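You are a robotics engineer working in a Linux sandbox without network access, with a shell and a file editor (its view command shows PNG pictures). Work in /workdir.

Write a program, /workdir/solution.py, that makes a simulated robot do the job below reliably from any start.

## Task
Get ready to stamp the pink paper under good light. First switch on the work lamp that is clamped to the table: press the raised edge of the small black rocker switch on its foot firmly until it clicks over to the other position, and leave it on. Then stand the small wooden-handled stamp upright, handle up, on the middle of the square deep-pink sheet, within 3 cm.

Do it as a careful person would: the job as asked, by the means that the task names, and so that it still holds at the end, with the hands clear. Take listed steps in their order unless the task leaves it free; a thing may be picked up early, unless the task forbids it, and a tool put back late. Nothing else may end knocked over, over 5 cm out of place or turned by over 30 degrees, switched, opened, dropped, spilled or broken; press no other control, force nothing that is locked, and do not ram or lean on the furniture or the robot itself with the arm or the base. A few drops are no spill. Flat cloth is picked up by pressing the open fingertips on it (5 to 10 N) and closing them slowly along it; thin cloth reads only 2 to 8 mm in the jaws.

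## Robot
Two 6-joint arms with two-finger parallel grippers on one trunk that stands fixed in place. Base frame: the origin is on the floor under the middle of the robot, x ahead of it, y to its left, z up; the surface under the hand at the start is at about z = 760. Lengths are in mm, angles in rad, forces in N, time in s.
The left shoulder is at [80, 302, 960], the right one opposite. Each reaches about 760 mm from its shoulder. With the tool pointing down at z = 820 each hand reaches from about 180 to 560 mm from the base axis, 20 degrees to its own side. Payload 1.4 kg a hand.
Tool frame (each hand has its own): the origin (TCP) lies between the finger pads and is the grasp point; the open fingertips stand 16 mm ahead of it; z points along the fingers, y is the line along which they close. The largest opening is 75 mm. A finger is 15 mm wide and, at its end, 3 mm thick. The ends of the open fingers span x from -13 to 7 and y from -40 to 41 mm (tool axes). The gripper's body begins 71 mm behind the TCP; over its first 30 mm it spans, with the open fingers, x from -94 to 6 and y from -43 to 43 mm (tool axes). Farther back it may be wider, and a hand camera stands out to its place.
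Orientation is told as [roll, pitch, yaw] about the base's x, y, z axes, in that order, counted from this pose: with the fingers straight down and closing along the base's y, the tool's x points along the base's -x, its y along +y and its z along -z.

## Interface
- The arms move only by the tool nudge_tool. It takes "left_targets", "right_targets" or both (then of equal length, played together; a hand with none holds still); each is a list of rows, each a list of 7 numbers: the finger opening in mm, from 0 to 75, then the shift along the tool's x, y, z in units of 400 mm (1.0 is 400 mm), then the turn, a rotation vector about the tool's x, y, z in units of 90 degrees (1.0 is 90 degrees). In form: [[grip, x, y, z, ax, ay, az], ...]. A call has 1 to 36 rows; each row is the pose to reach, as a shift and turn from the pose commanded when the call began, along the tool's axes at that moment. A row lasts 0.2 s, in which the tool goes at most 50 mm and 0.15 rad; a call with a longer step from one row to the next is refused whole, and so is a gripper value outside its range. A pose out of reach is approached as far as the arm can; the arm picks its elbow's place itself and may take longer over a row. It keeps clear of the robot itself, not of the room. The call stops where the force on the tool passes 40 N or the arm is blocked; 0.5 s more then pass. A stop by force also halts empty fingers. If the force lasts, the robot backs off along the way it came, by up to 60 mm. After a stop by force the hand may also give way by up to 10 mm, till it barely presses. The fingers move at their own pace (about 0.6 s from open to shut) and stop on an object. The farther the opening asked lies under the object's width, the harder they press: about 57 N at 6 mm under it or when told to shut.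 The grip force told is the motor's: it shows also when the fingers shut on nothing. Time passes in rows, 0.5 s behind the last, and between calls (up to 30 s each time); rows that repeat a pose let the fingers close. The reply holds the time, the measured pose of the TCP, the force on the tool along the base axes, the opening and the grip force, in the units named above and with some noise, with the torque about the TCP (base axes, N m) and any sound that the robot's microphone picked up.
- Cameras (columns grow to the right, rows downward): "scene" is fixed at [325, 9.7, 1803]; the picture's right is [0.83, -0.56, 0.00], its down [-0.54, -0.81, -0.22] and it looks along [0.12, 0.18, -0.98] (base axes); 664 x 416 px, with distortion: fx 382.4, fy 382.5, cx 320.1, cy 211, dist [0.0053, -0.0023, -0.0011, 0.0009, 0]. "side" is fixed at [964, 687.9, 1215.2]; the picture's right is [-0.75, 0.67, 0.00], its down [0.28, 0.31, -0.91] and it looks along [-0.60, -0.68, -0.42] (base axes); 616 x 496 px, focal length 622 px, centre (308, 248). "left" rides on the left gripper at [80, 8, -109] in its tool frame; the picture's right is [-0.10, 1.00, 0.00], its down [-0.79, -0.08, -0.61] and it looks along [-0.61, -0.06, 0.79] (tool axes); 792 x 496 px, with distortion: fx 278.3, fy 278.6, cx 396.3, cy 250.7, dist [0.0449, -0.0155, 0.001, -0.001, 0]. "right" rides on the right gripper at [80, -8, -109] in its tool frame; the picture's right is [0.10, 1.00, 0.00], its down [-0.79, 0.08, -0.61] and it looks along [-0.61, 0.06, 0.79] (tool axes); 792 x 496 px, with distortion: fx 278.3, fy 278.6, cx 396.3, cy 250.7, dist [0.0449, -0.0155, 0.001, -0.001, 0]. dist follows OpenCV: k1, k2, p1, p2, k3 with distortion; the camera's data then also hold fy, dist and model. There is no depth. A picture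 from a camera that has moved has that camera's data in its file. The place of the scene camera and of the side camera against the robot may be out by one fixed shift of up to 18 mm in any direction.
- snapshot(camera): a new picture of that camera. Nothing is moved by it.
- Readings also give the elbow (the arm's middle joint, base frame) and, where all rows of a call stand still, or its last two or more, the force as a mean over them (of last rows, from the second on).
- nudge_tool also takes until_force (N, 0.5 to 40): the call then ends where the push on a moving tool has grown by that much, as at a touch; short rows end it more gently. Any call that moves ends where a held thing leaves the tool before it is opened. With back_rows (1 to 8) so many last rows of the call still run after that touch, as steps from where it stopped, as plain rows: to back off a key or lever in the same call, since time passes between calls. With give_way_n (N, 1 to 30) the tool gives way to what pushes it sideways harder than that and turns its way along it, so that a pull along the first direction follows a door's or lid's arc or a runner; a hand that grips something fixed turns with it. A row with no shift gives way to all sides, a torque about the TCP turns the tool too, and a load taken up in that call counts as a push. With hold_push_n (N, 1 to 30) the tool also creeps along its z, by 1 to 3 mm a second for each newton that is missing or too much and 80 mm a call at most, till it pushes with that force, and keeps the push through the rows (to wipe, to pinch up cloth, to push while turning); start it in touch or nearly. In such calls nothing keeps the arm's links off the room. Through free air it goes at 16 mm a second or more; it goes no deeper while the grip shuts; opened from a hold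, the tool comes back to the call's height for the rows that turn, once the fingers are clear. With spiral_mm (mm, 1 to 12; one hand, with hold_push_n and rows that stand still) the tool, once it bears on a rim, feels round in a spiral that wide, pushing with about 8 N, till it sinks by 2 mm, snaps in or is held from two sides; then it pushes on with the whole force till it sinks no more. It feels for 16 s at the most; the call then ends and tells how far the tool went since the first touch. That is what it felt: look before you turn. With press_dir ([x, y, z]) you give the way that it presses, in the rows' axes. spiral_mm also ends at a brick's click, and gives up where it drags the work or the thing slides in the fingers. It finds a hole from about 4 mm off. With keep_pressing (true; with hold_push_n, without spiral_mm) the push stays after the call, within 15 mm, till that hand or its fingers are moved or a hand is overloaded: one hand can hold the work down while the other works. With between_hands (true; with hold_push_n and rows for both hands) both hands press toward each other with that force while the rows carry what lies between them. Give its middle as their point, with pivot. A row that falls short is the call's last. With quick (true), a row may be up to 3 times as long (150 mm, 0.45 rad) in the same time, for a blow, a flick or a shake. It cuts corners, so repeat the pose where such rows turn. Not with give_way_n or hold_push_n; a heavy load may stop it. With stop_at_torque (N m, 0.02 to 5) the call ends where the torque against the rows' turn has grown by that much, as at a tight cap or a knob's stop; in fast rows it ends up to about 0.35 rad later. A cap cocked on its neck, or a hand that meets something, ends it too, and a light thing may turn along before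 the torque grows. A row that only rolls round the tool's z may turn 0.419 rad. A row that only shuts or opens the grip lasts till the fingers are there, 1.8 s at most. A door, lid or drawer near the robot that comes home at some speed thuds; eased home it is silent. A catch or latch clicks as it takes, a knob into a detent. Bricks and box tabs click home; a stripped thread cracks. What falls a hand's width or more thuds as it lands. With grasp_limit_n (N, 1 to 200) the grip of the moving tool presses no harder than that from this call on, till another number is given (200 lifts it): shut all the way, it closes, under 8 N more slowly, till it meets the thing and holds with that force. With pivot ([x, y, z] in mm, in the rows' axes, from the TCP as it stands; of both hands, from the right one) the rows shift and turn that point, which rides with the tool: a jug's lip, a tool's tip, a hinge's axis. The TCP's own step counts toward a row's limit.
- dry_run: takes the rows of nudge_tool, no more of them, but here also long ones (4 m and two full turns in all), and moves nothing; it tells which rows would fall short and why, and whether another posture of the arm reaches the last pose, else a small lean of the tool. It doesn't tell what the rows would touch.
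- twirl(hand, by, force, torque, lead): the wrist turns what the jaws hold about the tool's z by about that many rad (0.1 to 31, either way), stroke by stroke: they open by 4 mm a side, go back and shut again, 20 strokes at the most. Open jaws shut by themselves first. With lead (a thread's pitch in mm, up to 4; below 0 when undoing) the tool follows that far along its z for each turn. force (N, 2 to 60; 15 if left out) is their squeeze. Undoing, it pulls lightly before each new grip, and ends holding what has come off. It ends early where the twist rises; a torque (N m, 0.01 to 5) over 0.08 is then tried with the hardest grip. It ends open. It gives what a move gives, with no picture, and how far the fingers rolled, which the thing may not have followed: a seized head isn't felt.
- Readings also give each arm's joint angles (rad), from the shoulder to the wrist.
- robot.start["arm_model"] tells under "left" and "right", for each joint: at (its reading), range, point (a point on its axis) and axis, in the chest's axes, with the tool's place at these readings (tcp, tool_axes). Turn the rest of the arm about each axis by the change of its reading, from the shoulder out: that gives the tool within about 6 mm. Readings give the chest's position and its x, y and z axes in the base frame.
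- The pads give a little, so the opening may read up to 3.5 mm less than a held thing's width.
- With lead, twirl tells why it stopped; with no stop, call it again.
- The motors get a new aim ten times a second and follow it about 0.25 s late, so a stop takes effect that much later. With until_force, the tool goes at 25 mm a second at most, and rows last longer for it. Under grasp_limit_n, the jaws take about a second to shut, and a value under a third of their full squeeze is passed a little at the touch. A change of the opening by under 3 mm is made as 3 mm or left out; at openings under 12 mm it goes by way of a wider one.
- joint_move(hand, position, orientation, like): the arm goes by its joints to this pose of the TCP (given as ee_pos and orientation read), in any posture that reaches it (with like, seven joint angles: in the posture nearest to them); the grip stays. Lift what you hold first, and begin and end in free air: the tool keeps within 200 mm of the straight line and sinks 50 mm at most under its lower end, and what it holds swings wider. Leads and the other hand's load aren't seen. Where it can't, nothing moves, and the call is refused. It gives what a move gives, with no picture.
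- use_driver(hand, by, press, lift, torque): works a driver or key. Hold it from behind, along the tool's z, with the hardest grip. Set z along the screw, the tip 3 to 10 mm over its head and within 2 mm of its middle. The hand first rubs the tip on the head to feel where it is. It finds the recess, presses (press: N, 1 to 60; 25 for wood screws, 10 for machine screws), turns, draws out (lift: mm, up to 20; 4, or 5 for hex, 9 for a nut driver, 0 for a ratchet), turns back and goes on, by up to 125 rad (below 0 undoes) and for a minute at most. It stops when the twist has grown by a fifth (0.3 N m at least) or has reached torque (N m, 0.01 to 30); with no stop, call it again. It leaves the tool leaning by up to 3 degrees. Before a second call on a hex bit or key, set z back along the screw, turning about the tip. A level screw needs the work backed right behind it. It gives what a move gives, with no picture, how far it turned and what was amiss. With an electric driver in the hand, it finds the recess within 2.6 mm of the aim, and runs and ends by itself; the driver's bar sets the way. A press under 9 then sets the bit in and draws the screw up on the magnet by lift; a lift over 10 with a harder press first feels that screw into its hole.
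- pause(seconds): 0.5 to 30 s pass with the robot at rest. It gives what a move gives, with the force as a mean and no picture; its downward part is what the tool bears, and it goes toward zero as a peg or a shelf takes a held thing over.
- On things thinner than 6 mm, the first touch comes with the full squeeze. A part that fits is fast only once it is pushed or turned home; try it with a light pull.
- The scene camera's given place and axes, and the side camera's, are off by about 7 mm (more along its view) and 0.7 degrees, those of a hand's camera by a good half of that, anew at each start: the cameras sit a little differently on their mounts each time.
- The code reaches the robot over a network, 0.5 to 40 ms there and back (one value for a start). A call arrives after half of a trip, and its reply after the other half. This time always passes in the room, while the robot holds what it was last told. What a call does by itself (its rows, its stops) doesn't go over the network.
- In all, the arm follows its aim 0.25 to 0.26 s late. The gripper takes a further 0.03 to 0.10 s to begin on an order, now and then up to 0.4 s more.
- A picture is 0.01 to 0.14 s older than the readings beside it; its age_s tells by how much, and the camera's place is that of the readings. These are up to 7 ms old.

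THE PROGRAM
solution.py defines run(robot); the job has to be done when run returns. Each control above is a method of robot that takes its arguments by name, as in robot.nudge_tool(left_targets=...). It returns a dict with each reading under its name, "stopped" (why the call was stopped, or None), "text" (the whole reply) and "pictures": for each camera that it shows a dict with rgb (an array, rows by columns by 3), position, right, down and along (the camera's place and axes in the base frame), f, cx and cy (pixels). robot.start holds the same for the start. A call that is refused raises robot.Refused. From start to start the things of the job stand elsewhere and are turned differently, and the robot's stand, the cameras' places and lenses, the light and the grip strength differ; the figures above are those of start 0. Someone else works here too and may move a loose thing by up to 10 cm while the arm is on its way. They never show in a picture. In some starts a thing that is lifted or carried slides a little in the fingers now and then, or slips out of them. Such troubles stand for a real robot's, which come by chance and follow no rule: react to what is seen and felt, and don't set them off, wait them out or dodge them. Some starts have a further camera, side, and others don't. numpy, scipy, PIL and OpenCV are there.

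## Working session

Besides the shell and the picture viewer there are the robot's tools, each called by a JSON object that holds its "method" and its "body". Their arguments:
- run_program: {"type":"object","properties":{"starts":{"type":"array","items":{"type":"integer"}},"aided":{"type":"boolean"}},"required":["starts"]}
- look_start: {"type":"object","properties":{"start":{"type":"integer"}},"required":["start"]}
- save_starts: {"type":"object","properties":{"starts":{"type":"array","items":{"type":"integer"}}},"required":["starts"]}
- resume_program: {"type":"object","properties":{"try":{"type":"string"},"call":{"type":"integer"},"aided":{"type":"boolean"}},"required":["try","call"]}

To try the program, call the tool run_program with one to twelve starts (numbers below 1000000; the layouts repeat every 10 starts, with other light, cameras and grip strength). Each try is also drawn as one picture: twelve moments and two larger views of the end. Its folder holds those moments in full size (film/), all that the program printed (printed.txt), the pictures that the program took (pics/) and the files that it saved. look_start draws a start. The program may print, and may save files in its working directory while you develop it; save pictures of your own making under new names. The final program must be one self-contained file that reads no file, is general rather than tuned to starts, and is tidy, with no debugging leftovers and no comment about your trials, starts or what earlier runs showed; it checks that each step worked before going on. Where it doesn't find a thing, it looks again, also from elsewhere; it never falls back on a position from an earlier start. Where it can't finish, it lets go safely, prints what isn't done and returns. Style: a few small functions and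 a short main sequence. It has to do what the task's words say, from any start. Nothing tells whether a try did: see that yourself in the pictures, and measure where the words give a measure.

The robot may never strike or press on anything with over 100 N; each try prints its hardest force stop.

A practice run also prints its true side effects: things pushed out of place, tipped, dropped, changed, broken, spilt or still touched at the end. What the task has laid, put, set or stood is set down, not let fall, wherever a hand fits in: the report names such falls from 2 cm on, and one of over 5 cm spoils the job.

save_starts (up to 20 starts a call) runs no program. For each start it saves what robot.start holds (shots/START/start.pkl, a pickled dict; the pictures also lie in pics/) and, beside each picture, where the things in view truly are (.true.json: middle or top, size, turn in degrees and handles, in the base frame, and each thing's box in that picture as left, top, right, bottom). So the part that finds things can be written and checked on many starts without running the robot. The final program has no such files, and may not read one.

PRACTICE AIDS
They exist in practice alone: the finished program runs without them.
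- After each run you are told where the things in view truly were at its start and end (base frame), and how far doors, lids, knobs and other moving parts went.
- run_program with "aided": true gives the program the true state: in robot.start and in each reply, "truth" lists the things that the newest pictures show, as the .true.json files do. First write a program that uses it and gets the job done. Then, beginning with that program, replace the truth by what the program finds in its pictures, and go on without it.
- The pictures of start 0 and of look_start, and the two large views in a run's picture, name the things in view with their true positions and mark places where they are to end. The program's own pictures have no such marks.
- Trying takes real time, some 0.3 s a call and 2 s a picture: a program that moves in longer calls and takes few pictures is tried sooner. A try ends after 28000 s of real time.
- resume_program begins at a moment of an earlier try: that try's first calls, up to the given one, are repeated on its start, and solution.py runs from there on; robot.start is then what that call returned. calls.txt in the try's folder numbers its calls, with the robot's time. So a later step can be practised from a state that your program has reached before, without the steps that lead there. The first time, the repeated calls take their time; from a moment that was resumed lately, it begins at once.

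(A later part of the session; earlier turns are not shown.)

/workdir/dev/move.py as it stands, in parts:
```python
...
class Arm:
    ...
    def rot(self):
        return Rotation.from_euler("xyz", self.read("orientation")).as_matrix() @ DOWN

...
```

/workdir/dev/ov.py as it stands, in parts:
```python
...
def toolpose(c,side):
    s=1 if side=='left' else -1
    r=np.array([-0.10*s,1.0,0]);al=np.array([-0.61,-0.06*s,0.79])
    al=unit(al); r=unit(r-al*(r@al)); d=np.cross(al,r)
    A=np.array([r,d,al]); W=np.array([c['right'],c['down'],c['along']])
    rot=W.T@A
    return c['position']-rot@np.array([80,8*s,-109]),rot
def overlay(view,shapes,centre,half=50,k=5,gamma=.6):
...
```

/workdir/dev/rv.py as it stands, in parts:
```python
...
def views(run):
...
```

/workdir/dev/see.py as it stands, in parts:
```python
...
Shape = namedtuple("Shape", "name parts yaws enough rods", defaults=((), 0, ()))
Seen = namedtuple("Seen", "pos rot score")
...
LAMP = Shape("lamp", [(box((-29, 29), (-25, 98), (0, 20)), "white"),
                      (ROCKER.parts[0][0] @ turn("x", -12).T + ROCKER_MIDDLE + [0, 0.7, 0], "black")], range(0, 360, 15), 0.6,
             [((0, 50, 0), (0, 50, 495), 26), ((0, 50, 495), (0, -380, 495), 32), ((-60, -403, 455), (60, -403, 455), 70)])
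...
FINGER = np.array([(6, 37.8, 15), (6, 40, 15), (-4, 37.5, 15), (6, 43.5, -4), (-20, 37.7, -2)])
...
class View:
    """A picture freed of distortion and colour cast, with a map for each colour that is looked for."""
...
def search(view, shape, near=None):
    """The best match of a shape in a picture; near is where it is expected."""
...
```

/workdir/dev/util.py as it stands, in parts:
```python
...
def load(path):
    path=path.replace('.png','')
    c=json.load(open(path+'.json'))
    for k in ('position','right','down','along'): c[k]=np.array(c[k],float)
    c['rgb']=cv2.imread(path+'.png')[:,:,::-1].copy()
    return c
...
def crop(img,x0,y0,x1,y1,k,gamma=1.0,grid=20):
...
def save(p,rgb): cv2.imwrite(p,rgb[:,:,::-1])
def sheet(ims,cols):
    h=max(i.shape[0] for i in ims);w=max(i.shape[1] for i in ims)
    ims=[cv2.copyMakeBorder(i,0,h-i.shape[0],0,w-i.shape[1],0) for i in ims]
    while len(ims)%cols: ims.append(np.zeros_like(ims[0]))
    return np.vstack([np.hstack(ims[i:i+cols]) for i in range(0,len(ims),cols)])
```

```bash
cd /workdir; cat dev/job.py; cat dev/e2.py
```

```text
def note(room, shape, thing):
    room[shape.name] = [(thing.pos + upright(thing.rot) @ a, thing.pos + upright(thing.rot) @ b, radius)
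                        for a, b, radius in shape.rods]


def survey(robot, arms):
    """Pictures from above with the arms drawn back, then from each hand at a few places."""
    for arm in arms:
        arm.park()
    yield View(robot.snapshot(camera="scene")["pictures"]["scene"])
    for heading, arm in itertools.product((-40, -5, -70), arms):
        arm.swing(heading, 260, 980, 0)
        view = arm.view()
        arm.park()
        yield view


def find(views, room, *shapes):
    """Each of the things, from the first picture that shows it well."""
    found = {}
    for view in views:
        for shape in shapes:
            if shape.name not in found and (thing := search(view, shape)).score > shape.enough:
                found[shape.name] = thing
                note(room, shape, thing)
                log('found', shape.name, view.fixed, thing.pos, thing.score)  #DBG
        if len(found) == len(shapes):
            return [found[shape.name] for shape in shapes]
    raise Failed("not in sight: " + ", ".join(shape.name for shape in shapes if shape.name not in found))


def close_in(arm, shape, thing, point, rot, offsets):
    """Bring the hand by stages to offsets from a point of a thing, steering by its camera; returns the point."""
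    for offset in offsets:
        arm.travel(thing.pos + thing.rot @ point + offset, rot)
        seen = search(arm.view(), shape, thing)
        log('see', shape.name, seen.pos, None if seen.pos is None else ang(seen.rot), seen.score)  #DBG
        if seen.score < 0.8 * shape.enough or norm(seen.pos - thing.pos) > 10 + 0.6 * norm(offset):
            raise Failed(f"the {shape.name} is not where it was seen")
        thing = seen
        if shape is LAMP:
            note(arm.room, shape, thing)
        log('   miss', thing.pos + thing.rot @ point + offset - arm.pos)  #DBG
    return thing


def plan_press(arms, lamp):
    """The arm and the tool axes that reach the switch best, leaning as little as they may."""
    yaw, tilt, roll = box(range(-30, 31, 5), range(0, 56, 5), range(0, 36, 5)).T
    rot = upright(lamp.rot) @ aim(yaw, tilt, roll)
    pos = lamp.pos + upright(lamp.rot) @ RAISED_EDGE - 16 * rot[..., 2]
    ease = np.array([arm.ease(pos, rot, 0, 30 * UP) for arm in arms])
    merit = np.where(ease > 0, ease + 100 - 0.5 * np.hypot(tilt, roll) - 0.2 * abs(yaw), ease)
    which, k = np.unravel_index(merit.argmax(), merit.shape)
    log('plan press', arms[which].side, yaw[k], tilt[k], roll[k], ease[which, k], arms[which].margins(pos[k], rot[[k]], 0))  #DBG
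    return arms[which], rot[k]


def switch_on(robot, arms):
    lamp, = find(survey(robot, arms), arms[0].room, LAMP)
    arm, rot = plan_press(arms, lamp)
    arm.calibrate()
    arm.grip = 0
    point = RAISED_EDGE - 16 * upright(lamp.rot).T @ rot[:, 2]
    stages = np.array([(0, -50, 65), (0, -18, 42), (0, 0, 26), (0, 0, 13)]) @ upright(lamp.rot).T
    lamp = close_in(arm, LAMP, lamp, point, rot, stages)
    spot = lamp.pos + lamp.rot @ point
    clicked = arm.press(spot, 30)
    log('pressed', arm.pos - spot, arm.read('wrist_force'))  #DBG
    arm.view()  #DBG
    arm.rise(spot[2] + 26)
    arm.move(spot + stages[1], rot)
    view = arm.view()
    lamp = fit(view, LAMP, lamp, [10, 10, 10, 0.02, 0.02, 0.02], 6)
    rocker = fit(view, ROCKER, Seen(lamp.pos + lamp.rot @ ROCKER_MIDDLE, lamp.rot, 0), [3, 3, 3, 0.5, 0.02, 0.02], 3)
    over = rocker.rot[:, 1] @ lamp.rot[:, 2] > -0.03
    log('switch: clicked', clicked, 'angle', np.degrees(rocker.rot[:, 1] @ lamp.rot[:, 2]), rocker.score, [t['now'] for t in TRUTH if t['name'] == 'lamp switch'])  #DBG
    if not (over if rocker.score > 0.6 else clicked):
        raise Failed("the switch has not gone over")


def plan_carry(arms, stamp, sheet):
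    """The arm, its axes at the stamp, its turn on the way, and a stop halfway if no one grip reaches the sheet."""
    tilt, twist = np.meshgrid(np.arange(0, 61, 3), np.arange(-60, 61, 10), indexing="ij")

    def by_tilt(arm, place, short):
        out = unit((place - arm.base) * FLAT)
        yaw = bearing(out) + twist
        rot = aim(yaw.ravel(), tilt.ravel())
        pos = place * FLAT + TABLE * UP + KNOB - rot @ PADS - short * out
        ease = arm.ease(pos, rot, OPEN, hover(rot)).reshape(tilt.shape)
        merit = np.where(ease > 0, ease - 0.2 * abs(twist) - 0.2 * tilt, -np.inf)
        return merit.max(1), yaw[0, merit.argmax(1)]

    for share, short in ((1, 0), (1, 25), (0.5, 0), (0.25, 0)):
        goal = stamp.pos + share * (sheet.pos - stamp.pos)
        options = []
        for arm in arms:
            (taking, take), (putting, put) = by_tilt(arm, stamp.pos, 0), by_tilt(arm, goal, short)
            options += zip(np.minimum(taking, putting), itertools.repeat(arm), tilt[:, 0], take, put)
        merit, arm, lean, take, put = max(options, key=lambda option: option[0])
        if merit > -np.inf:
            log('plan carry', arm.side, share, short, merit, lean, take, put)  #DBG
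            return arm, aim(take, lean), turn("z", put - take), None if share == 1 else goal
    raise Failed("the stamp is out of reach")


def hover(rot):
    """The offset, up and back, from which the hand comes to the stamp and to which it leaves it."""
    return 60 * UP - 60 * rot[..., 2] * FLAT


def check_hold(arm):
    if not 8 < arm.read("width") < 30:
        raise Failed("the stamp is not in the fingers")


def pick_up(arm, stamp, rot):
    """Take the stamp by its knob and lift it clear of the table."""
    arm.calibrate()
    arm.grip = OPEN
    stamp = close_in(arm, STAMP, stamp, KNOB, rot, [hover(rot) - rot @ PADS])
    rot = stamp.rot @ upright(stamp.rot).T @ rot
    stamp = close_in(arm, STAMP, stamp, KNOB, rot, np.outer((0.55, 0.3, 0.12), hover(rot)) - rot @ PADS)
    arm.move(stamp.pos + stamp.rot @ KNOB - rot @ PADS, rot)
    arm.set_grip(0)
    arm.taken_at = arm.pos[2]
    check_hold(arm)
    arm.view()  #DBG
    arm.rise(arm.taken_at + LIFT)
    check_hold(arm)


def carry(arm, place, rot, short=0):
    """Bring the stamp over a place or short of it, as far as the arm reaches."""
    pos = (place - rot @ PADS) * FLAT + (arm.taken_at + LIFT) * UP
    points = pos - np.arange(short, 300, 2)[:, None] * unit((pos - arm.base) * FLAT)
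    spare = body(arm.base, points, np.tile(rot, (len(points), 1, 1)), 0)[2]
    arm.travel(points[(spare > 2).argmax()], rot)
    check_hold(arm)


def carry_to_sheet(arm, sheet, rot):
    """Bring the stamp over the middle of the sheet, steering by the hand's camera."""
    for short in (60, 0, 0, 0):
        carry(arm, sheet.pos, rot, short)
        view = arm.view()
        expected, sheet = sheet, search(view, SHEET, sheet)
        log('see sheet', sheet.pos, ang(sheet.rot), sheet.score)  #DBG
        held = fit(view, STAMP, best(Seen(arm.pos + rot @ PADS - KNOB, r, likeness(view, STAMP, arm.pos + rot @ PADS - KNOB, r)) for r in turn('z', np.c_[STAMP.yaws])), [20, 20, 20, .3, .3, 1], 10)  #DBG
        log('   held', rot.T @ (held.pos + held.rot @ KNOB - arm.pos), ang(held.rot), held.score, [(t['centre'], t['tilt']) for t in TRUTH if t['name'] == 'star stamp'])  #DBG
        if sheet.score < 0.8 * SHEET.enough:
            raise Failed("the hand's camera does not show the pink sheet")
        if short == 0 and norm((sheet.pos - expected.pos) * FLAT) < 8:
            return sheet
    raise Failed("the pink sheet does not stay in one place")


def let_go(arm):
    """Set down what is held, open the fingers and draw them back."""
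    if arm.taken_at:
        arm.set_grip(0)
        if arm.read("width") > 8:
            arm.touch_down(arm.taken_at)
            arm.view()  #DBG
            arm.set_grip(OPEN)
        arm.taken_at = None
    if arm.pos[2] < TABLE + 100:
        if arm.grip < OPEN:
            arm.rise(TABLE + 100)
        else:
            arm.move(arm.pos + hover(arm.rot), arm.rot)


def stand_stamp(robot, arms):
    room = arms[0].room
    stamp, sheet = find(survey(robot, arms), room, STAMP, SHEET)
    del room[STAMP.name]
    arm, rot, spin, stop = plan_carry(arms, stamp, sheet)
    pick_up(arm, stamp, rot)
    if stop is not None:
        carry(arm, stop, spin @ arm.rot)
        raise Failed("the stamp needs another grip")
    sheet = carry_to_sheet(arm, sheet, spin @ arm.rot)
    let_go(arm)
    arm.move(arm.pos + 0.7 * hover(arm.rot), arm.rot)
    view = arm.view()
    stamp, sheet = search(view, STAMP, sheet), search(view, SHEET, sheet)
    sight, normal = stamp.pos - view.place, sheet.rot[:, 2]
    off = view.place + sight * ((sheet.pos - view.place) @ normal) / (sight @ normal) - sheet.pos
    log('RESULT', off, stamp.pos - sheet.pos, stamp.score, sheet.score, 'true', np.subtract(*[[t['centre'] for t in TRUTH if t['name'] == n][0] for n in ('star stamp', 'pink sheet')]) if len({t['name'] for t in TRUTH} & {'star stamp', 'pink sheet'}) == 2 else '')  #DBG
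    if stamp.score < STAMP.enough or sheet.score < 0.8 * SHEET.enough or norm(off) > 22:
        raise Failed("the stamp is not seen standing on the middle of the sheet")
    note(room, STAMP, stamp)
    arm.park()


def persist(step, robot, arms, tries):
    """Try a step till it has worked, letting go after each failure; tells whether it has."""
    for _ in range(tries):
        try:
            step(robot, arms)
            return True
        except (Failed, robot.Refused) as trouble:
            print(f"{step.__name__}: {trouble}")
            log('TROUBLE', trouble)  #DBG
        for arm in arms:
            with suppress(Failed, robot.Refused):
                let_go(arm)
    return False


LIFT = 30
PADS = np.array([-5, 0, 2])


def run(robot):
    room = {}
    arms = [Arm(robot, side, room) for side in SIDES]
    with suppress(Failed):
        find((View(robot.start["pictures"][name], 0, name == "scene") for name in ("scene", *SIDES)), room, LAMP, STAMP)
    if not persist(switch_on, robot, arms, 4):
        print("Not done: the lamp is not switched on, and the stamp is not moved.")
    elif not persist(stand_stamp, robot, arms, 8):
        print("Not done: the stamp does not stand on the middle of the pink sheet.")
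    for arm in arms:
        with suppress(Failed, robot.Refused):
            arm.park()

def run(robot):
    room = {}
    arm = Arm(robot, 'right', room); arm.grip = 0
    arm.reply = robot.pause(seconds=0.5)
    spot = np.array([581.9, -4.1, 793.])
    for k in range(6):
        arm.move(arm.pos + 0.7 * (spot - arm.pos) * FLAT - 3 * UP, arm.rot)
    arm.view(); robot.snapshot(camera='side')
    for f in (5, 10, 15, 20, 30):
        d = (arm.rot.T @ -UP).tolist()
        arm.reply = robot.nudge_tool(right_targets=[[0, 0, 0, 0, 0, 0, 0]] * 10, hold_push_n=f, press_dir=d, keep_pressing=True)
        arm.view(); robot.snapshot(camera='side')
        print(f, arm.pos, arm.read('wrist_force'), np.degrees(arm.read('joint angles')).round(1), arm.reply['stopped'], extra(arm.reply), [t['now'] for t in TRUTH if t['name'] == 'lamp switch'])
        if arm.reply.get('heard'): break
    print(arm.reply['text'][-400:])
    arm.rise(830)
```

```bash
cd /workdir; ls runs/007_start4 runs/007_start4/pics runs/006_start4 runs/006_start4/pics runs/006_start4/film; cat runs/007_start4/printed.txt; cut -c1-200 runs/006_start4/log.txt | head -60
```

```text
runs/006_start4:
calls.txt
film
film.png
log.txt
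pics
printed.txt
solution.py
views.jsonl

runs/006_start4/film:
00_0s.png
01_13s.png
02_30s.png
03_41s.png
04_52s.png
05_69s.png
06_86s.png
07_101s.png
08_119s.png
09_129s.png
10_152s.png
11_170s.png

runs/006_start4/pics:
000_left.json
000_left.png
000_right.json
000_right.png
000_scene.json
000_scene.png
000_side.json
000_side.png
004_scene.json
004_scene.png
006_right.json
006_right.png
009_right.json
009_right.png
011_right.json
011_right.png
013_right.json
013_right.png
016_right.json
016_right.png
043_scene.json
043_scene.png
046_right.json
046_right.png
048_right.json
048_right.png
050_right.json
050_right.png
053_right.json
053_right.png
084_scene.json
084_scene.png
087_right.json
087_right.png
089_right.json
089_right.png
091_right.json
091_right.png
094_right.json
094_right.png
120_scene.json
120_scene.png
122_right.json
122_right.png
125_right.json
125_right.png
127_right.json
127_right.png
129_right.json
129_right.png

runs/007_start4:
calls.txt
film
film.png
log.txt
pics
printed.txt
solution.py
views.jsonl

runs/007_start4/pics:
017_right.json
017_right.png
026_right.json
026_right.png
027_side.json
027_side.png
029_right.json
029_right.png
030_side.json
030_side.png
033_right.json
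033_right.png
034_side.json
034_side.png
036_right.json
036_right.png
037_side.json
037_side.png
040_right.json
040_right.png
041_side.json
041_side.png
043_right.json
043_right.png
044_side.json
044_side.png
5 [5.880e+02 1.000e-01 7.986e+02] [-3.6 -0.8  5. ] [26.3 61.   0.  60.8 19.9 83.9 22.8] None t=29.1 [-12.0]
10 [596.1   3.5 790.2] [-3.4 -1.1  9.4] [26.3 62.3  0.  61.4 15.5 83.8 22.8] None t=31.8 [-12.0]
15 [596.    4.4 789.3] [-8.1 -3.6 16. ] [26.1 62.5  0.  61.6 15.1 82.8 22.8] None t=34.4 [-12.0]
20 [598.    6.  788.4] [-11.4  -7.7  19.5] [25.8 62.7  0.  61.9 13.6 81.7 22.8] None t=37.0 [-12.0]
30 [644.1  10.9 768.9] [ 2.8  0.6 -0.9] [25.1 69.2  0.  60.8 -3.8 84.4 23. ] stopped in row 10 (right hand): the arm was blocked (hand on something outside); the commanded pose is now the measured one t=40.2 stops so far=1 [-12.0]
nt angles: [0.438, 1.208, 0.0, 1.061, -0.066, 1.473, 0.401]
right_elbow: [301.8, -187.0, 1054.0]
right joints allow a turn about the tool's z of: [1.571, -2.443]
chest position: [0.0, -0.2, 959.8]
chest axes: [[1.0, 0.0, 0.0], [0.0, 1.0, 0.0], [0.0, 0.0, 1.0]]
stops so far: 1
stopped in row 10 (right hand): the arm was blocked (hand on something outside); the commanded pose is now the measured one
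found lamp True [574.7  31.4 757.8] 0.81
found stamp False [ 319.1 -204.3  764.6] 0.79
  move l [286.6 405.7 910. ] err [0.8 1.5 3.3] [ 0.4 -0.4 -0.2] F [1.7 1.7 2.3] w 75.0  t=3.0
  move r [ 286.6 -405.7  910. ] err [-0.7 -0.   2. ] [-0.3 -0.  -0.1] F [-1.2  0.7  0.9] w 75.0  t=5.9
found lamp True [574.9  31.6 757.7] 0.87
plan press right 0.0 30.0 20.0 64.32 (array([17.]), array([38.9]))
  move r [ 359.1 -160.5  950. ] err [1.7 0.3 1.9] [ 0.7 -0.1  0.1] F [ 0.3 -1.8  2.4] w 75.0  t=10.5
fingers right [ 6.8  5.4 -8. ] 0.57
  move r [567.4 -30.3 865.7] err [-1.7  0.5  0.3] [-0.7 -0.8  0.4] F [-7.2 -1.7 -0.1] w 0.0  t=13.4
see lamp [586.5   7.5 749.5] [ 1.8  0.  -0.4] 0.73
   miss [ 13.3 -26.   -8.9]
  move r [579.  -23.8 834.1] err [-3.2 -1.2 -1.5] [-0.5  1.1 -0. ] F [-6.7 -2.5  0.7] w 0.0  t=15.3
see lamp [588.4   7.6 751.7] [ 2.7  0.7 -0.1] 0.62
   miss [5.6 0.6 3.6]
  move r [581.4  -6.4 820.2] err [ 2.8 -3.3  1.3] [ 0.7 -0.1 -0.5] F [-5.4 -2.5  1.7] w 0.0  t=17.0
see lamp [588.4  10.1 751.6] [ 1.6  0.  -0.4] 0.59
   miss [-3.3  6.7 -1.2]
  move r [580.9  -3.  807.3] err [1.4 3.1 2.7] [ 0.5 -0.7  0.2] F [-1.7 -0.7  1.9] w 0.0  t=18.7
see lamp [589.8   8.8 751. ] [ 1.4 -0.3 -0.9] 0.55
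   miss [-0.4 -4.2 -3.3]
  move r [582.   -2.8 807. ] err [-0.5  1.4 -1.2] [-0.   0.1 -0.1] F [2.2 0.3 0.9] w 0.0  t=20.2
  move r [581.8  -3.3 802.8] err [-0.5  0.6  0.4] [0. 0. 0.] F [ 0.5 -0.2  0.8] w 0.0  t=21.3
  move r [581.7  -3.7 800.2] err [1.1 0.9 3.6] [ 0.1 -0.3 -0.1] F [-0.4  0.5  1.2] w 0.0  t=22.5
  move r [582.2  -3.7 800.8] err [0.5 0.4 0. ] [ 0.1 -0.1 -0.1] F [1.6 1.3 2.2] w 0.0  t=23.6
  move r [582.1  -3.9 797.8] err [1.4 0.7 2.7] [ 0.2 -0.2  0. ] F [2.7 1.1 2.1] w 0.0  t=24.7
  move r [582.4  -3.8 797.5] err [1.2 1.2 2.6] [ 0.2 -0.3  0.1] F [1.1 0.3 2.6] w 0.0  t=25.8
  move r [582.4  -3.7 797.1] err [2.3 1.6 2.6] [ 0.3 -0.4  0. ] F [3.5 2.1 4.3] w 0.0  t=27.0
  move r [582.7  -3.5 793.7] err [3.5 2.2 5.1] [ 0.7 -1.   0.1] F [3.7 1.6 4.3] w 0.0  t=28.1
  move r [583.2  -3.3 792.8] err [3.4 2.3 5.5] [ 0.6 -0.8  0. ] F [3.6 2.4 4.3] w 0.0  t=29.2
  move r [583.3  -3.2 792.3] err [3.3 2.3 5.5] [ 0.5 -1.  -0. ] F [2.1 1.9 5.3] w 0.0  t=30.4
  move r [583.3  -3.1 791.8] err [3.1 1.9 5.2] [ 0.5 -0.9 -0. ] F [3.  1.8 6.8] w 0.0  t=31.5
  move r [583.2  -3.2 791. ] err [3.  1.9 5.5] [ 0.5 -0.9  0.1] F [2.3 2.  7.6] w 0.0  t=32.6
  move r [583.2  -3.3 790.5] err [3.2 1.9 5.5] [ 0.6 -0.8  0.1] F [2.7 2.  6.7] w 0.0  t=33.7
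  move r [583.2  -3.3 790. ] err [3.  1.8 5.3] [ 0.7 -0.9  0.2] F [1.3 1.4 7.1] w 0.0  t=34.9
  move r [583.2  -3.3 789.3] err [2.9 1.6 5.5] [ 0.5 -0.9  0.1] F [2.5 2.  7.2] w 0.0  t=36.0
  move r [583.1  -3.4 788.8] err [2.7 1.4 5.2] [ 0.6 -1.1  0. ] F [1.7 1.2 8.8] w 0.0  t=37.1
  move r [583.1  -3.5 788. ] err [2.8 1.2 5.3] [ 0.4 -0.8  0. ] F [1.2 0.9 8.9] w 0.0  t=38.3
  move r [583.1  -3.6 787.3] err [ 5.7  5.6 11. ] [ 1.5 -1.9  0.2] F [ 0.3 -0.3 -0.2] w 0.0 stopped in row 3 (right hand): the arm was blocked (hand on something outside); the commanded pose is now th
TROUBLE the right arm was stopped in row 3 (right hand): the arm was blocked (hand on something outside); the commanded pose is now the measured one
  move r [588.8   2.  860. ] err [ -5.2  -2.8 -15.3] [-1.1  1.9 -0.2] F [-0.7 -0.3 -1.7] w 0.0  t=41.4 stops so far=1
  move r [583.6  -0.8 860. ] err [-0.1 -0.2 -2.3] [-0.1  0.2  0.1] F [ 0.   0.4 -2.8] w 0.0  t=42.5 stops so far=1
  move r [ 286.6 -405.7  910. ] err [-1.   3.4  2.4] [ 0.6 -0.7 -0.5] F [ 0.6  1.8 -2.1] w 0.0  t=46.9 stops so far=1
found lamp True [574.8  31.6 757.8] 0.87
plan press right 0.0 30.0 20.0 64.34 (array([17.1]), array([38.9]))
  move r [567.4 -30.3 865.8] err [-2.3 -4.7  5.5] [-0.4 -0.1 -0.4] F [-6.3 -2.7  0.2] w 0.0  t=52.0 stops so far=1
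see lamp [582.8  10.5 751.5] [3.2 1.2 0.6] 0.74
   miss [ 11.3 -18.9 -12.4]
  move r [576.4 -21.9 835.9] err [-0.5  0.2  0.1] [-0.5  0.3  0.4] F [-6.  -4.5  0.1] w 0.0  t=54.0 stops so far=1
see lamp [585.8  10.6 752.1] [3.4 0.9 0.7] 0.65
   miss [ 3.3 -0.3  0.4]
  move r [579.2  -4.  820.4] err [ 0.7  1.6 -0.2] [ 0.3 -0.2  0.6] F [-5.4 -2.6  0.2] w 0.0  t=55.8 stops so far=1
see lamp [589.4   9.3 750.9] [ 1.4 -0.4 -0.7] 0.57
   miss [ 1.5 -1.2 -0.6]
  move r [581.4  -3.6 806.6] err [0.9 1.7 1.7] [ 0.2 -0.2 -0. ] F [-5.1 -2.3  0.7] w 0.0  t=57.4 stops so far=1
see lamp [591.4   8.7 750.8] [ 0.8 -0.4 -1.2] 0.55
   miss [ 1.1 -1.8 -1.7]
  move r [583.   -3.2 805.3] err [0.7 0.8 1.1] [ 0.1 -0.1 -0.1] F [-3.3 -1.8  1.5] w 0.0  t=58.9 stops so far=1
  move r [583.5  -3.3 803.4] err [1.9 1.5 3.2] [ 0.2 -0.5  0. ] F [ 0.  -0.3  1.5] w 0.0  t=60.1 stops so far=1
  move r [584.   -3.2 803.6] err [-0.8 -0.3 -2.7] [-0.   0.3 -0. ] F [0.6 0.3 1.5] w 0.0  t=61.2 stops so far=1
  move r [583.3  -3.7 797.9] err [0.9 0.7 3.3] [ 0.  -0.2 -0.1] F [ 0.6 -0.5  1.5] w 0.0  t=62.3 stops so far=1
```

```bash
cd /workdir; cat > dev/crop.py <<'EOF'
import sys, cv2, numpy as np
# usage: crop.py out x0 y0 x1 y1 scale cols files...
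out=sys.argv[1]; x0,y0,x1,y1=map(int,sys.argv[2:6]); s=float(sys.argv[6]); cols=int(sys.argv[7])
ims=[]
for f in sys.argv[8:]:
    im=cv2.imread(f)[y0:y1,x0:x1]
    im=cv2.resize(im,None,fx=s,fy=s,interpolation=cv2.INTER_CUBIC)
    cv2.putText(im,f.split('/')[-1],(4,14),0,0.5,(0,0,255),1)
    ims.append(im)
while len(ims)%cols: ims.append(np.zeros_like(ims[0]))
cv2.imwrite(out,np.vstack([np.hstack(ims[i:i+cols]) for i in range(0,len(ims),cols)]))
EOF
cd runs/007_start4/pics; python3 /workdir/dev/crop.py /tmp/a.png 290 170 510 330 2.2 3 017_right.png 026_right.png 029_right.png 033_right.png 036_right.png 040_right.png; cat 027_side.json
```

```text
{"position": [-60.8, -611.8, 1117.5], "right": [0.7838, -0.621, 0.0], "down": [-0.1485, -0.1875, -0.971], "along": [0.603, 0.761, -0.2392], "f": 669.8, "cx": 308.0, "cy": 248.0, "age_s": 0.09}
```

View /tmp/a.png

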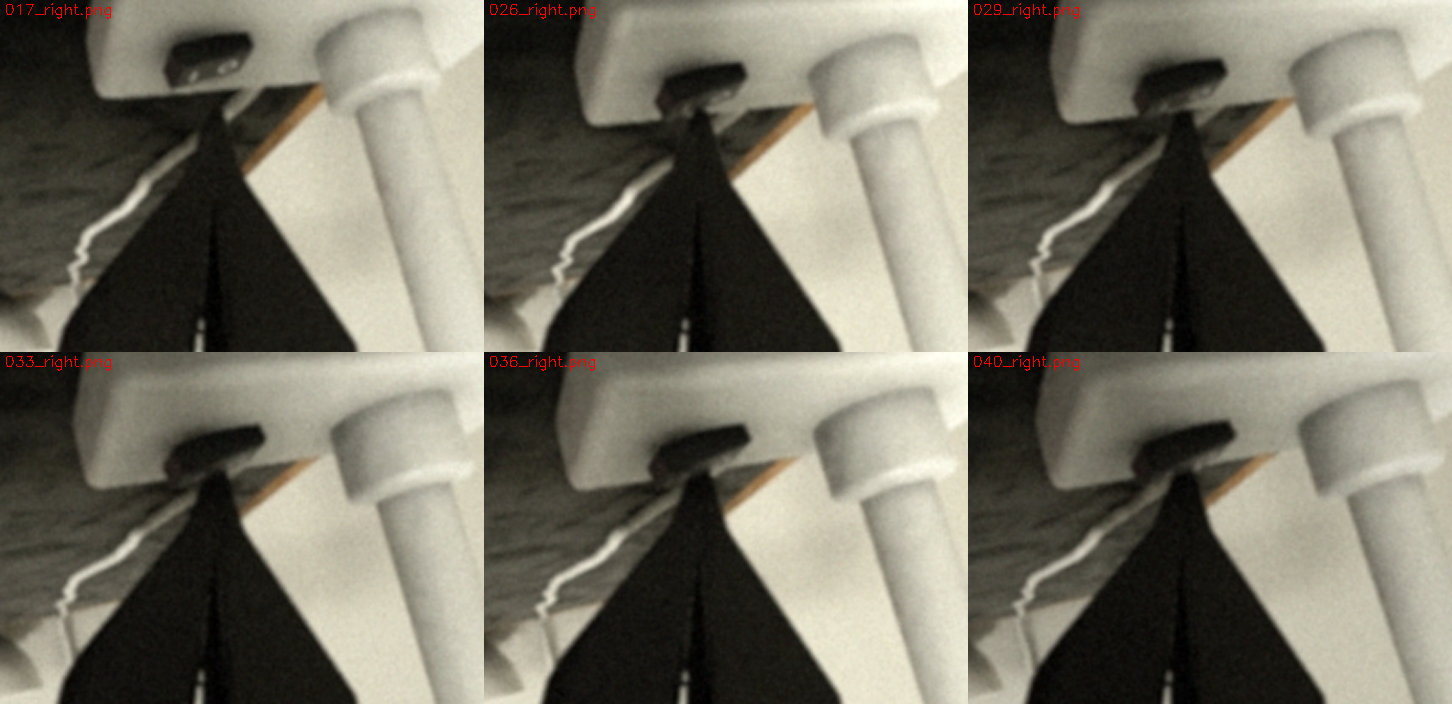

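View /workdir/runs/007_start4/pics/027_side.png

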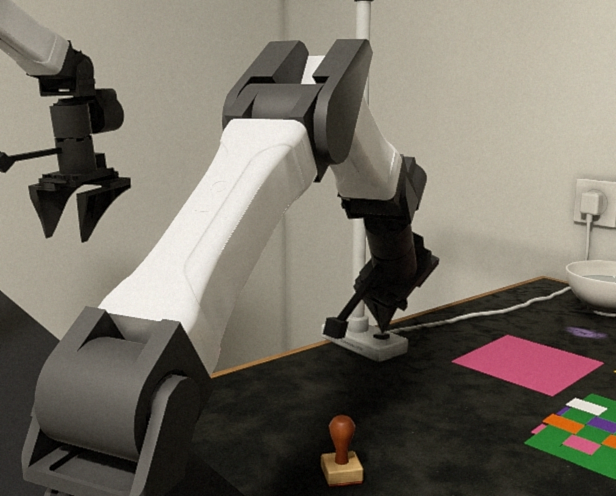

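```bash
cd /workdir/dev; cat rv.py ov.py util.py; cat ../runs/007_start4/log.txt | cut -c1-200; python3 -c "
import json
for l in open('/workdir/runs/007_start4/views.jsonl'):
    d=json.loads(l); print(d['pos'],d['mount'],[ (t['name'],t.get('centre'),t.get('size'),t.get('turn')) for t in d['truth'] if 'lamp' in t['name']])
"
```

```text
"""recorded hand views of a run"""
from ov import *
import os
def views(run):
    recs=[json.loads(l) for l in open(f'/workdir/runs/{run}/views.jsonl')]
    files=sorted(f for f in glob.glob(f'/workdir/runs/{run}/pics/*.png') if ('left' in os.path.basename(f) or 'right' in os.path.basename(f)) and not os.path.basename(f).startswith('000'))
    for f,r in zip(files,recs):
        c=load(f); r['pos']=np.array(r['pos']); r['rot']=np.array(r['rot']); r['name']=os.path.basename(f)[:-4]; r['c']=c
        r['view']=View(c,0 if r['mount'] is None else r['rot']@r['mount'],False)
        r['T']={t['name']:t for t in r['truth'] or []}
        yield r
from util import *
from see import *
np.set_printoptions(precision=2,suppress=True,linewidth=200)
def toolpose(c,side):
    s=1 if side=='left' else -1
    r=np.array([-0.10*s,1.0,0]);al=np.array([-0.61,-0.06*s,0.79])
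    al=unit(al); r=unit(r-al*(r@al)); d=np.cross(al,r)
    A=np.array([r,d,al]); W=np.array([c['right'],c['down'],c['along']])
    rot=W.T@A
    return c['position']-rot@np.array([80,8*s,-109]),rot
def overlay(view,shapes,centre,half=50,k=5,gamma=.6):
    u=view.pixels(centre); x0,y0=int(u[0]-half),int(u[1]-half)
    im=cv2.warpAffine(np.clip(view.rgb,0,255),np.float32([[k,0,-k*x0+(k-1)/2],[0,k,-k*y0+(k-1)/2]]),(2*half*k,2*half*k),flags=cv2.INTER_CUBIC)
    im=(255*(np.clip(im,0,255)/255)**gamma).astype(np.uint8)
    for shape,seen,col in shapes:
        for corners,_ in shape.parts:
            p=(view.pixels(seen.pos+corners@seen.rot.T)-[x0,y0])*k+(k-1)/2
            cv2.polylines(im,[cv2.convexHull(np.round(p).astype(np.int32))],True,col,1)
    return im
if __name__=='__main__':
    c=load('../runs/003_start1/pics/006_left'); v=View(c,0,False); pos,rot=toolpose(c,'left')
    f=fit(v,FINGERS,Seen(pos,rot,0),[6,6,6,.005,.005,.005],8); print(rot.T@(pos-f.pos),f.score)
    ims=[overlay(v,[(FINGERS,Seen(pos,rot,0),(255,0,0)),(FINGERS,f,(0,255,0))],pos+rot@[0,s*38,5]) for s in(-1,1)]
    mount=rot.T@(pos-f.pos)
    lamp=Seen(np.array([480.6,211,756.6]),np.eye(3),1)
    for n in ('009','018','031','036'):
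        c=load(f'../runs/003_start1/pics/{n}_left'); pos,rot=toolpose(c,'left'); v=View(c,rot@mount,False)
        l=search(v,LAMP,lamp); print(l.pos,l.score)
        CL=Shape([(FINGER-[0,37.5,0],'black'),((FINGER-[0,37.5,0])*[1,-1,1],'black')],[])
        ims.append(overlay(v,[(LAMP,l,(0,255,0)),(CL,Seen(pos,rot,0),(255,0,0))],l.pos+[0,0,25]))
    save('/tmp/a.png',sheet(ims,3))
import cv2, numpy as np, json, glob, pickle
def load(path):
    path=path.replace('.png','')
    c=json.load(open(path+'.json'))
    for k in ('position','right','down','along'): c[k]=np.array(c[k],float)
    c['rgb']=cv2.imread(path+'.png')[:,:,::-1].copy()
    return c
def K(c): return np.array([[c['f'],0,c['cx']],[0,c.get('fy',c['f']),c['cy']],[0,0,1.]])
def D(c): return np.array(c.get('dist') if c.get('dist') is not None else [0]*5,float)
def RC(c): return np.array([c['right'],c['down'],c['along']]).T
def proj(c,P):
    P=np.asarray(P,float).reshape(-1,3)
    q=(P-c['position'])@RC(c)
    return cv2.projectPoints(q,np.zeros(3),np.zeros(3),K(c),D(c))[0].reshape(-1,2)
def ray(c,uv):
    n=cv2.undistortPoints(np.asarray(uv,float).reshape(-1,1,2),K(c),D(c)).reshape(-1,2)
    return np.c_[n,np.ones(len(n))]@RC(c).T
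def hit(c,uv,z):
    r=ray(c,uv); return c['position']+r*((z-c['position'][2])/r[:,2:3])
def tri(pairs):
    A=np.zeros((3,3));b=np.zeros(3)
    for c,uv in pairs:
        r=ray(c,uv)[0]; r/=np.linalg.norm(r); M=np.eye(3)-np.outer(r,r); A+=M;b+=M@c['position']
    return np.linalg.solve(A,b)
def truth(s):
    T={}
    for f in glob.glob(f'/workdir/shots/{s}/pics/*.true.json'):
        for t in json.load(open(f))['things']: T[t['name']]=t
    return T
def crop(img,x0,y0,x1,y1,k,gamma=1.0,grid=20):
    im=img[y0:y1,x0:x1]
    im=(255*(im/255.)**gamma).astype(np.uint8)
    im=cv2.resize(im,None,fx=k,fy=k,interpolation=cv2.INTER_CUBIC)
    if grid:
        for x in range((x0//grid+1)*grid,x1,grid):
            X=int((x-x0+.5)*k); cv2.line(im,(X,0),(X,8),(0,255,255),1); cv2.putText(im,str(x),(X-10,20),0,.35,(0,255,255),1)
        for y in range((y0//grid+1)*grid,y1,grid):
            Y=int((y-y0+.5)*k); cv2.line(im,(0,Y),(8,Y),(0,255,255),1); cv2.putText(im,str(y),(10,Y+4),0,.35,(0,255,255),1)
    return im
def save(p,rgb): cv2.imwrite(p,rgb[:,:,::-1])
def sheet(ims,cols):
    h=max(i.shape[0] for i in ims);w=max(i.shape[1] for i in ims)
    ims=[cv2.copyMakeBorder(i,0,h-i.shape[0],0,w-i.shape[1],0) for i in ims]
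    while len(ims)%cols: ims.append(np.zeros_like(ims[0]))
    return np.vstack([np.hstack(ims[i:i+cols]) for i in range(0,len(ims),cols)])
  move r [582.   -2.8 807. ] err [-0.2  1.3 -0.4] [ 0.   0.1 -0.1] F [2.2 0.7 1.2] w 0.0  t=20.8
  move r [581.9  -3.3 803.6] err [-1.4  0.1 -1.6] [-0.1  0.1 -0. ] F [0.9 0.5 0.6] w 0.0  t=22.0
  move r [581.5  -3.8 799. ] err [0.1 0.5 2.5] [ 0.  -0.1 -0.1] F [-2.2 -1.5  2.1] w 0.0  t=23.1
  move r [581.8  -3.9 798.5] err [1.4 0.7 2.8] [ 0.1 -0.3  0. ] F [-0.9 -0.1  2.4] w 0.0  t=24.2
  move r [582.3  -3.8 798.3] err [1.4 0.7 2.3] [ 0.2 -0.3  0. ] F [0.  0.8 2.2] w 0.0  t=25.4
  move r [582.4  -3.8 797.6] err [2.3 1.4 2.3] [ 0.3 -0.5  0. ] F [2.5 2.1 3.6] w 0.0  t=26.5
  move r [644.1  10.9 830. ] err [ -6.   -2.9 -19.4] [-1.1  2.4 -0. ] F [ 2.8  1.3 -2.1] w 0.0  t=41.8 stops so far=1
  move r [638.1   8.  830. ] err [-0.5 -0.5 -0.6] [-0.1  0.1 -0.1] F [-0.4 -0.1 -1.7] w 0.0  t=42.9 stops so far=1
[584.7, -2.4, 799.9] None [('lamp switch', [585.0, 10.0, 785.0], None, None), ('work lamp cord', [917.0, 18.0, 777.0], None, None)]
[588.0, 0.1, 798.6] None [('lamp switch', [585.0, 10.0, 785.0], None, None), ('work lamp cord', [917.0, 18.0, 777.0], None, None)]
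[596.1, 3.5, 790.2] None [('lamp switch', [585.0, 10.0, 785.0], None, None), ('work lamp cord', [917.0, 18.0, 777.0], None, None)]
[596.0, 4.4, 789.3] None [('lamp switch', [585.0, 10.0, 785.0], None, None), ('work lamp cord', [917.0, 18.0, 777.0], None, None)]
[598.0, 6.0, 788.4] None [('lamp switch', [585.0, 10.0, 785.0], None, None), ('work lamp cord', [917.0, 18.0, 777.0], None, None)]
[644.1, 10.9, 768.9] None [('lamp switch', [585.0, 10.0, 785.0], None, None), ('work lamp cord', [917.0, 18.0, 777.0], None, None)]
```

```bash
cd /workdir/dev; cat > t6.py <<'EOF'
from ov import *
mount=np.array([6.8,5.4,-8.])
CL=Shape('c',[(FINGER-[0,37.5,0],'black'),((FINGER-[0,37.5,0])*[1,-1,1],'black')])
lamp=Seen(np.array([589.8,8.8,751.]),np.eye(3),1)
ims=[]
for n in ('006_start4/pics/011','006_start4/pics/013','007_start4/pics/017','007_start4/pics/026','007_start4/pics/029','007_start4/pics/033'):
    c=load(f'../runs/{n}_right'); pos,rot=toolpose(c,'right'); v=View(c,rot@mount,False)
    l=search(v,LAMP,lamp); print(n,pos,l.pos,Rotation.from_matrix(l.rot).as_euler('xyz',degrees=True),l.score, 'tip in lamp',l.rot.T@(pos+rot@[0,0,16]-l.pos), 'cam',l.rot.T@(v.place-l.pos))
    ims.append(overlay(v,[(LAMP,l,(0,255,0)),(CL,Seen(pos,rot,0),(255,0,0))],l.pos+[0,0,25],half=48))
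save('/tmp/a.png',sheet(ims,3))
EOF
python3 t6.py
```

```text
006_start4/pics/011 [576.77 -25.4  832.35] [588.41   7.57 751.65] [ 2.68  0.7  -0.1 ] 0.6228139929827705 tip in lamp [ -5.18 -24.4   68.64] cam [-141.7   -69.25  136.31]
006_start4/pics/013 [584.79  -9.69 821.4 ] [589.29  13.16 750.68] [4.38 0.53 2.31] 0.6007275110102299 tip in lamp [  1.83 -12.88  58.96] cam [-138.1   -50.53  123.99]
007_start4/pics/017 [583.05   0.18 809.99] [590.55   9.16 750.96] [ 1.07 -0.36 -0.97] 0.5496809333405902 tip in lamp [ 0.45 -2.44 46.2 ] cam [-135.8   -53.21  110.13]
007_start4/pics/026 [585.4   -2.73 799.62] [593.74   6.44 750.07] [ 0.28  0.03 -1.59] 0.5160499925983443 tip in lamp [-0.4  -3.24 36.88] cam [-137.77  -56.51   96.18]
007_start4/pics/029 [588.76  -0.13 798.36] [592.64   6.55 750.31] [ 0.89  0.12 -1.28] 0.5085107218517031 tip in lamp [ 4.12 -0.1  35.58] cam [-134.44  -53.1    92.36]
007_start4/pics/033 [596.98   3.57 789.66] [594.14   6.91 749.19] [ 0.54  0.25 -1.49] 0.5003677038925544 tip in lamp [11.17  3.41 28.45] cam [-129.31  -51.6    78.17]
```

View /tmp/a.png

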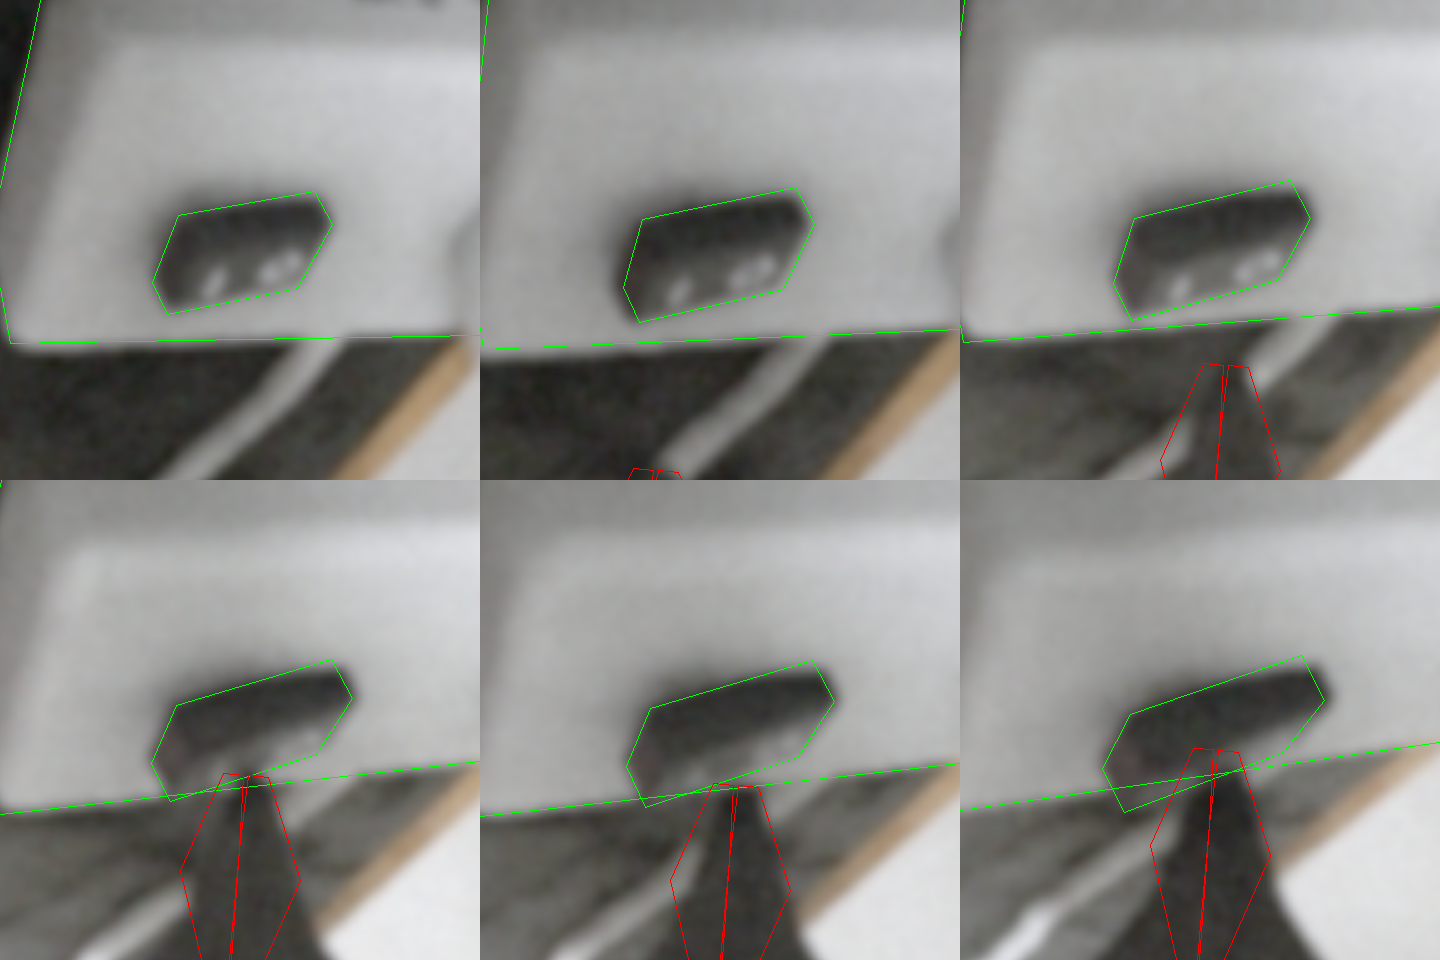

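```bash
cd /workdir/runs; for r in 005_start0 005_start1 006_start3 006_start9; do echo == $r; grep -n -m1 "plan press" $r/log.txt; grep -m1 fingers $r/log.txt; awk '/see lamp/{l=$0; buf=""} {buf=buf"\n"$0} /pressed/{print buf; exit}' $r/log.txt | cut -c1-130; done; cat ../dev/dims.py | head -50
```

```text
== 005_start0
== 005_start1
== 006_start3
6:plan press left -15.0 30.0 15.0 65.0 (array([15.7]), array([46.8]))
fingers left [ 9.5  0.8 -6.2] 0.56

see lamp [593.4 104.6 762.1] [ 1.4 -5.2 -0.4] 0.57
   miss [ 5.7 -0.6 -5.2]
  move l [579.3  95.3 819.5] err [ 2.4 -0.9 10.9] [-0.5 -1.1 -0.1] F [-4.9  2.   0.5] w 0.0  t=21.8
  move l [581.2  94.9 827.4] err [ 1.1 -0.8  2.7] [-0.2 -0.2 -0. ] F [ 0.1 -1.5  1.2] w 0.0  t=22.9
  move l [581.4  94.8 827.1] err [ 0.3 -0.1 -0.2] [0.1 0.1 0. ] F [ 0.7 -1.9  1.2] w 0.0  t=24.1
  move l [581.2  95.  823.9] err [-0.7  0.2 -0.9] [0.  0.1 0. ] F [ 1.7 -0.9  1.5] w 0.0  t=25.2
  move l [580.8  95.1 820. ] err [-0.4  0.1  1.1] [0. 0. 0.] F [-3.8  1.3  0.9] w 0.0  t=26.3
  move l [580.8  95.1 818.1] err [0.8 0.1 0.2] [-0.  -0.2  0. ] F [0.  0.2 1.2] w 0.0  t=27.4
  move l [581.2  95.1 815.3] err [ 0.   0.5 -0.3] [0. 0. 0.] F [-2.6  0.8  1.9] w 0.0  t=28.6
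  move l [581.1  95.2 812. ] err [ 1.2 -0.4  1.6] [-0.1 -0.2  0. ] F [-0.5 -0.8  1.7] w 0.0  t=29.7
  move l [581.4  95.  810.6] err [ 0.7 -0.2  2. ] [-0.  -0.1  0.1] F [ 2.4 -1.7  2.8] w 0.0  t=30.8
  move l [581.3  95.  809.6] err [ 0.9 -0.9  1.5] [-0.1 -0.1 -0.2] F [ 4.3 -2.7  3.7] w 0.0  t=31.9
  move l [581.4  94.8 808.1] err [ 0.7 -0.9  0.3] [-0.1 -0.2  0.1] F [ 1.6 -0.9  3.9] w 0.0  t=33.1 heard=click
pressed [ 1.1 -1.2  4.1] [ 1.6 -0.9  3.9]
== 006_start9
6:plan press left 0.0 0.0 20.0 65.0 (array([18.9]), array([52.]))
fingers left [ 5.5  2.4 -6.8] 0.5

see lamp [482.8 263.5 764. ] [2.9 0.7 2.5] 0.81
   miss [-2.8 -1.1 -7. ]
  move l [484.8 249.6 825.3] err [-0.1  0.2 -0.6] [0.1 0.1 0. ] F [ 1.9 -0.5  0.6] w 0.0  t=20.8
  move l [484.2 249.4 821.7] err [0.2 0.4 0.5] [-0.   0.  -0.1] F [1.8 0.5 0.4] w 0.0  t=21.9
  move l [484.1 249.4 819.2] err [ 0.5 -0.   2. ] [-0.1 -0.2 -0. ] F [1.3 0.1 1.1] w 0.0  t=23.0
  move l [484.1 249.3 818.2] err [0.4 0.5 0.7] [ 0.  -0.1  0. ] F [0.6 0.2 0.9] w 0.0  t=24.1
  move l [484.1 249.4 815.9] err [ 0.7 -0.3  0.4] [-0.1 -0.2 -0. ] F [-1.1 -0.6  1.8] w 0.0  t=25.2
  move l [484.2 249.2 813.3] err [-0.7  0.1  0.4] [0.1 0.2 0. ] F [ 0.8 -1.4  1.9] w 0.0  t=26.4
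  move l [483.8 249.3 810.7] err [-0.4 -0.1 -1. ] [-0.   0.1 -0. ] F [-1.6  0.5  1.7] w 0.0  t=27.5
  move l [483.8 249.2 806.7] err [ 0.2 -0.2  1.4] [ 0.  -0.1  0. ] F [-2.2  1.2  1.8] w 0.0  t=28.6
  move l [484.  249.2 805.1] err [ 0.  -0.1  2.9] [-0.  -0.1  0. ] F [-1.3  0.9  3.9] w 0.0  t=29.7
  move l [484.  249.2 805. ] err [ 0.  -0.1  2.8] [0. 0. 0.] F [ 0.9 -0.7  3.7] w 0.0  t=30.9
  move l [484.  249.2 804.8] err [ 0.5 -0.4 -0.4] [-0.2 -0.2 -0. ] F [-2.4 -0.2  4.4] w 0.0  t=32.0 heard=click
pressed [ 0.6 -0.5 -3.9] [-2.4 -0.2  4.4]
from track import *
import itertools
def box(x,y,z): return np.array(list(itertools.product(x,y,z)),float)
def ring(r,z,c=(0,0),n=24): a=np.linspace(0,2*np.pi,n,endpoint=False); return np.c_[c[0]+r*np.cos(a),c[1]+r*np.sin(a),np.full(n,z)]
def show(c,d,parts,win,k,g=.8):
    im=crop(c['rgb'],*win,k,g,10)
    for P,col in parts:
        u=((proj(d,P)-win[:2]+.5)*k).astype(np.float32); h=cv2.convexHull(u).reshape(-1,2)
        cv2.polylines(im,[np.round(h*16).astype(np.int32)],True,col,1,cv2.LINE_AA,4)
    return im
if __name__=='__main__':
  foot=box((-29,29),(-25,100),(760,780))+O
  rock=Rot.from_euler('x',-12,degrees=True).apply(box((-7.5,7.5),(-10.5,10.5),(-1,6)))+O+[0,0,783]
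  pole=np.r_[ring(9,800,(0,50)),ring(9,900,(0,50))]+O
  col=np.r_[ring(15,780,(0,50)),ring(15,800,(0,50))]+O
  ims=[]
  for n,win in(('014',(370,60,570,210)),('019',(345,85,565,235)),('009',(420,110,620,260))):
    c=load(f'../runs/002_start1/pics/{n}_left'); d=track(c,O)[0]
    ims.append(show(c,d,[(foot,(255,0,0)),(rock,(0,255,0)),(pole,(0,0,255)),(col,(0,0,255))],win,4))
  c=load('../shots/1/pics/000_right'); d=track(c,O)[0]
  S=np.array([394,-110,760.])
  blk=Rot.from_euler('z',-32,degrees=True).apply(box((-17,17),(-17,17),(2,17)))+S
  han=np.vstack([ring(r,z) for r,z in((6,26),(12.5,51),(11,57),(6,62))])+S
  ims.append(show(c,d,[(blk,(0,255,0)),(han,(0,0,255))],(630,115,780,215),6))
  save('/tmp/a.png',sheet(ims,2))grep: 005_start0/log.txt: No such file or directory
grep: 005_start0/log.txt: No such file or directory
awk: fatal: cannot open file `005_start0/log.txt' for reading: No such file or directory
grep: 005_start1/log.txt: No such file or directory
grep: 005_start1/log.txt: No such file or directory
awk: fatal: cannot open file `005_start1/log.txt' for reading: No such file or directory
```

```bash
cd /workdir/runs/007_start4/pics; python3 /workdir/dev/crop.py /tmp/a.png 345 305 420 365 6 3 027_side.png 030_side.png 034_side.png 037_side.png 041_side.png 044_side.png; python3 - <<'EOF'
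import cv2,numpy as np
im=cv2.imread('/tmp/a.png'); cv2.imwrite('/tmp/a.png',(255*(im/255.)**0.6).astype(np.uint8))
EOF
grep -h "fingers" /workdir/runs/00[3-6]*/printed.txt /workdir/runs/006*/log.txt
```

```text
fingers left [ 2.2  0.2 -2.3] 0.51
fingers left [-5.5  2.3  0.2] 0.56
fingers left [ 1.9  0.4 -2.3] 0.58
fingers left [-5.3  2.3  0.1] 0.55
fingers left [ 2.2  0.2 -2.2] 0.55
fingers left [ 9.5  0.8 -6.2] 0.56
fingers right [1.1 0.7 0.6] 0.58
fingers right [ 6.8  5.4 -8. ] 0.57
fingers left [ 5.5  2.4 -6.8] 0.5
```

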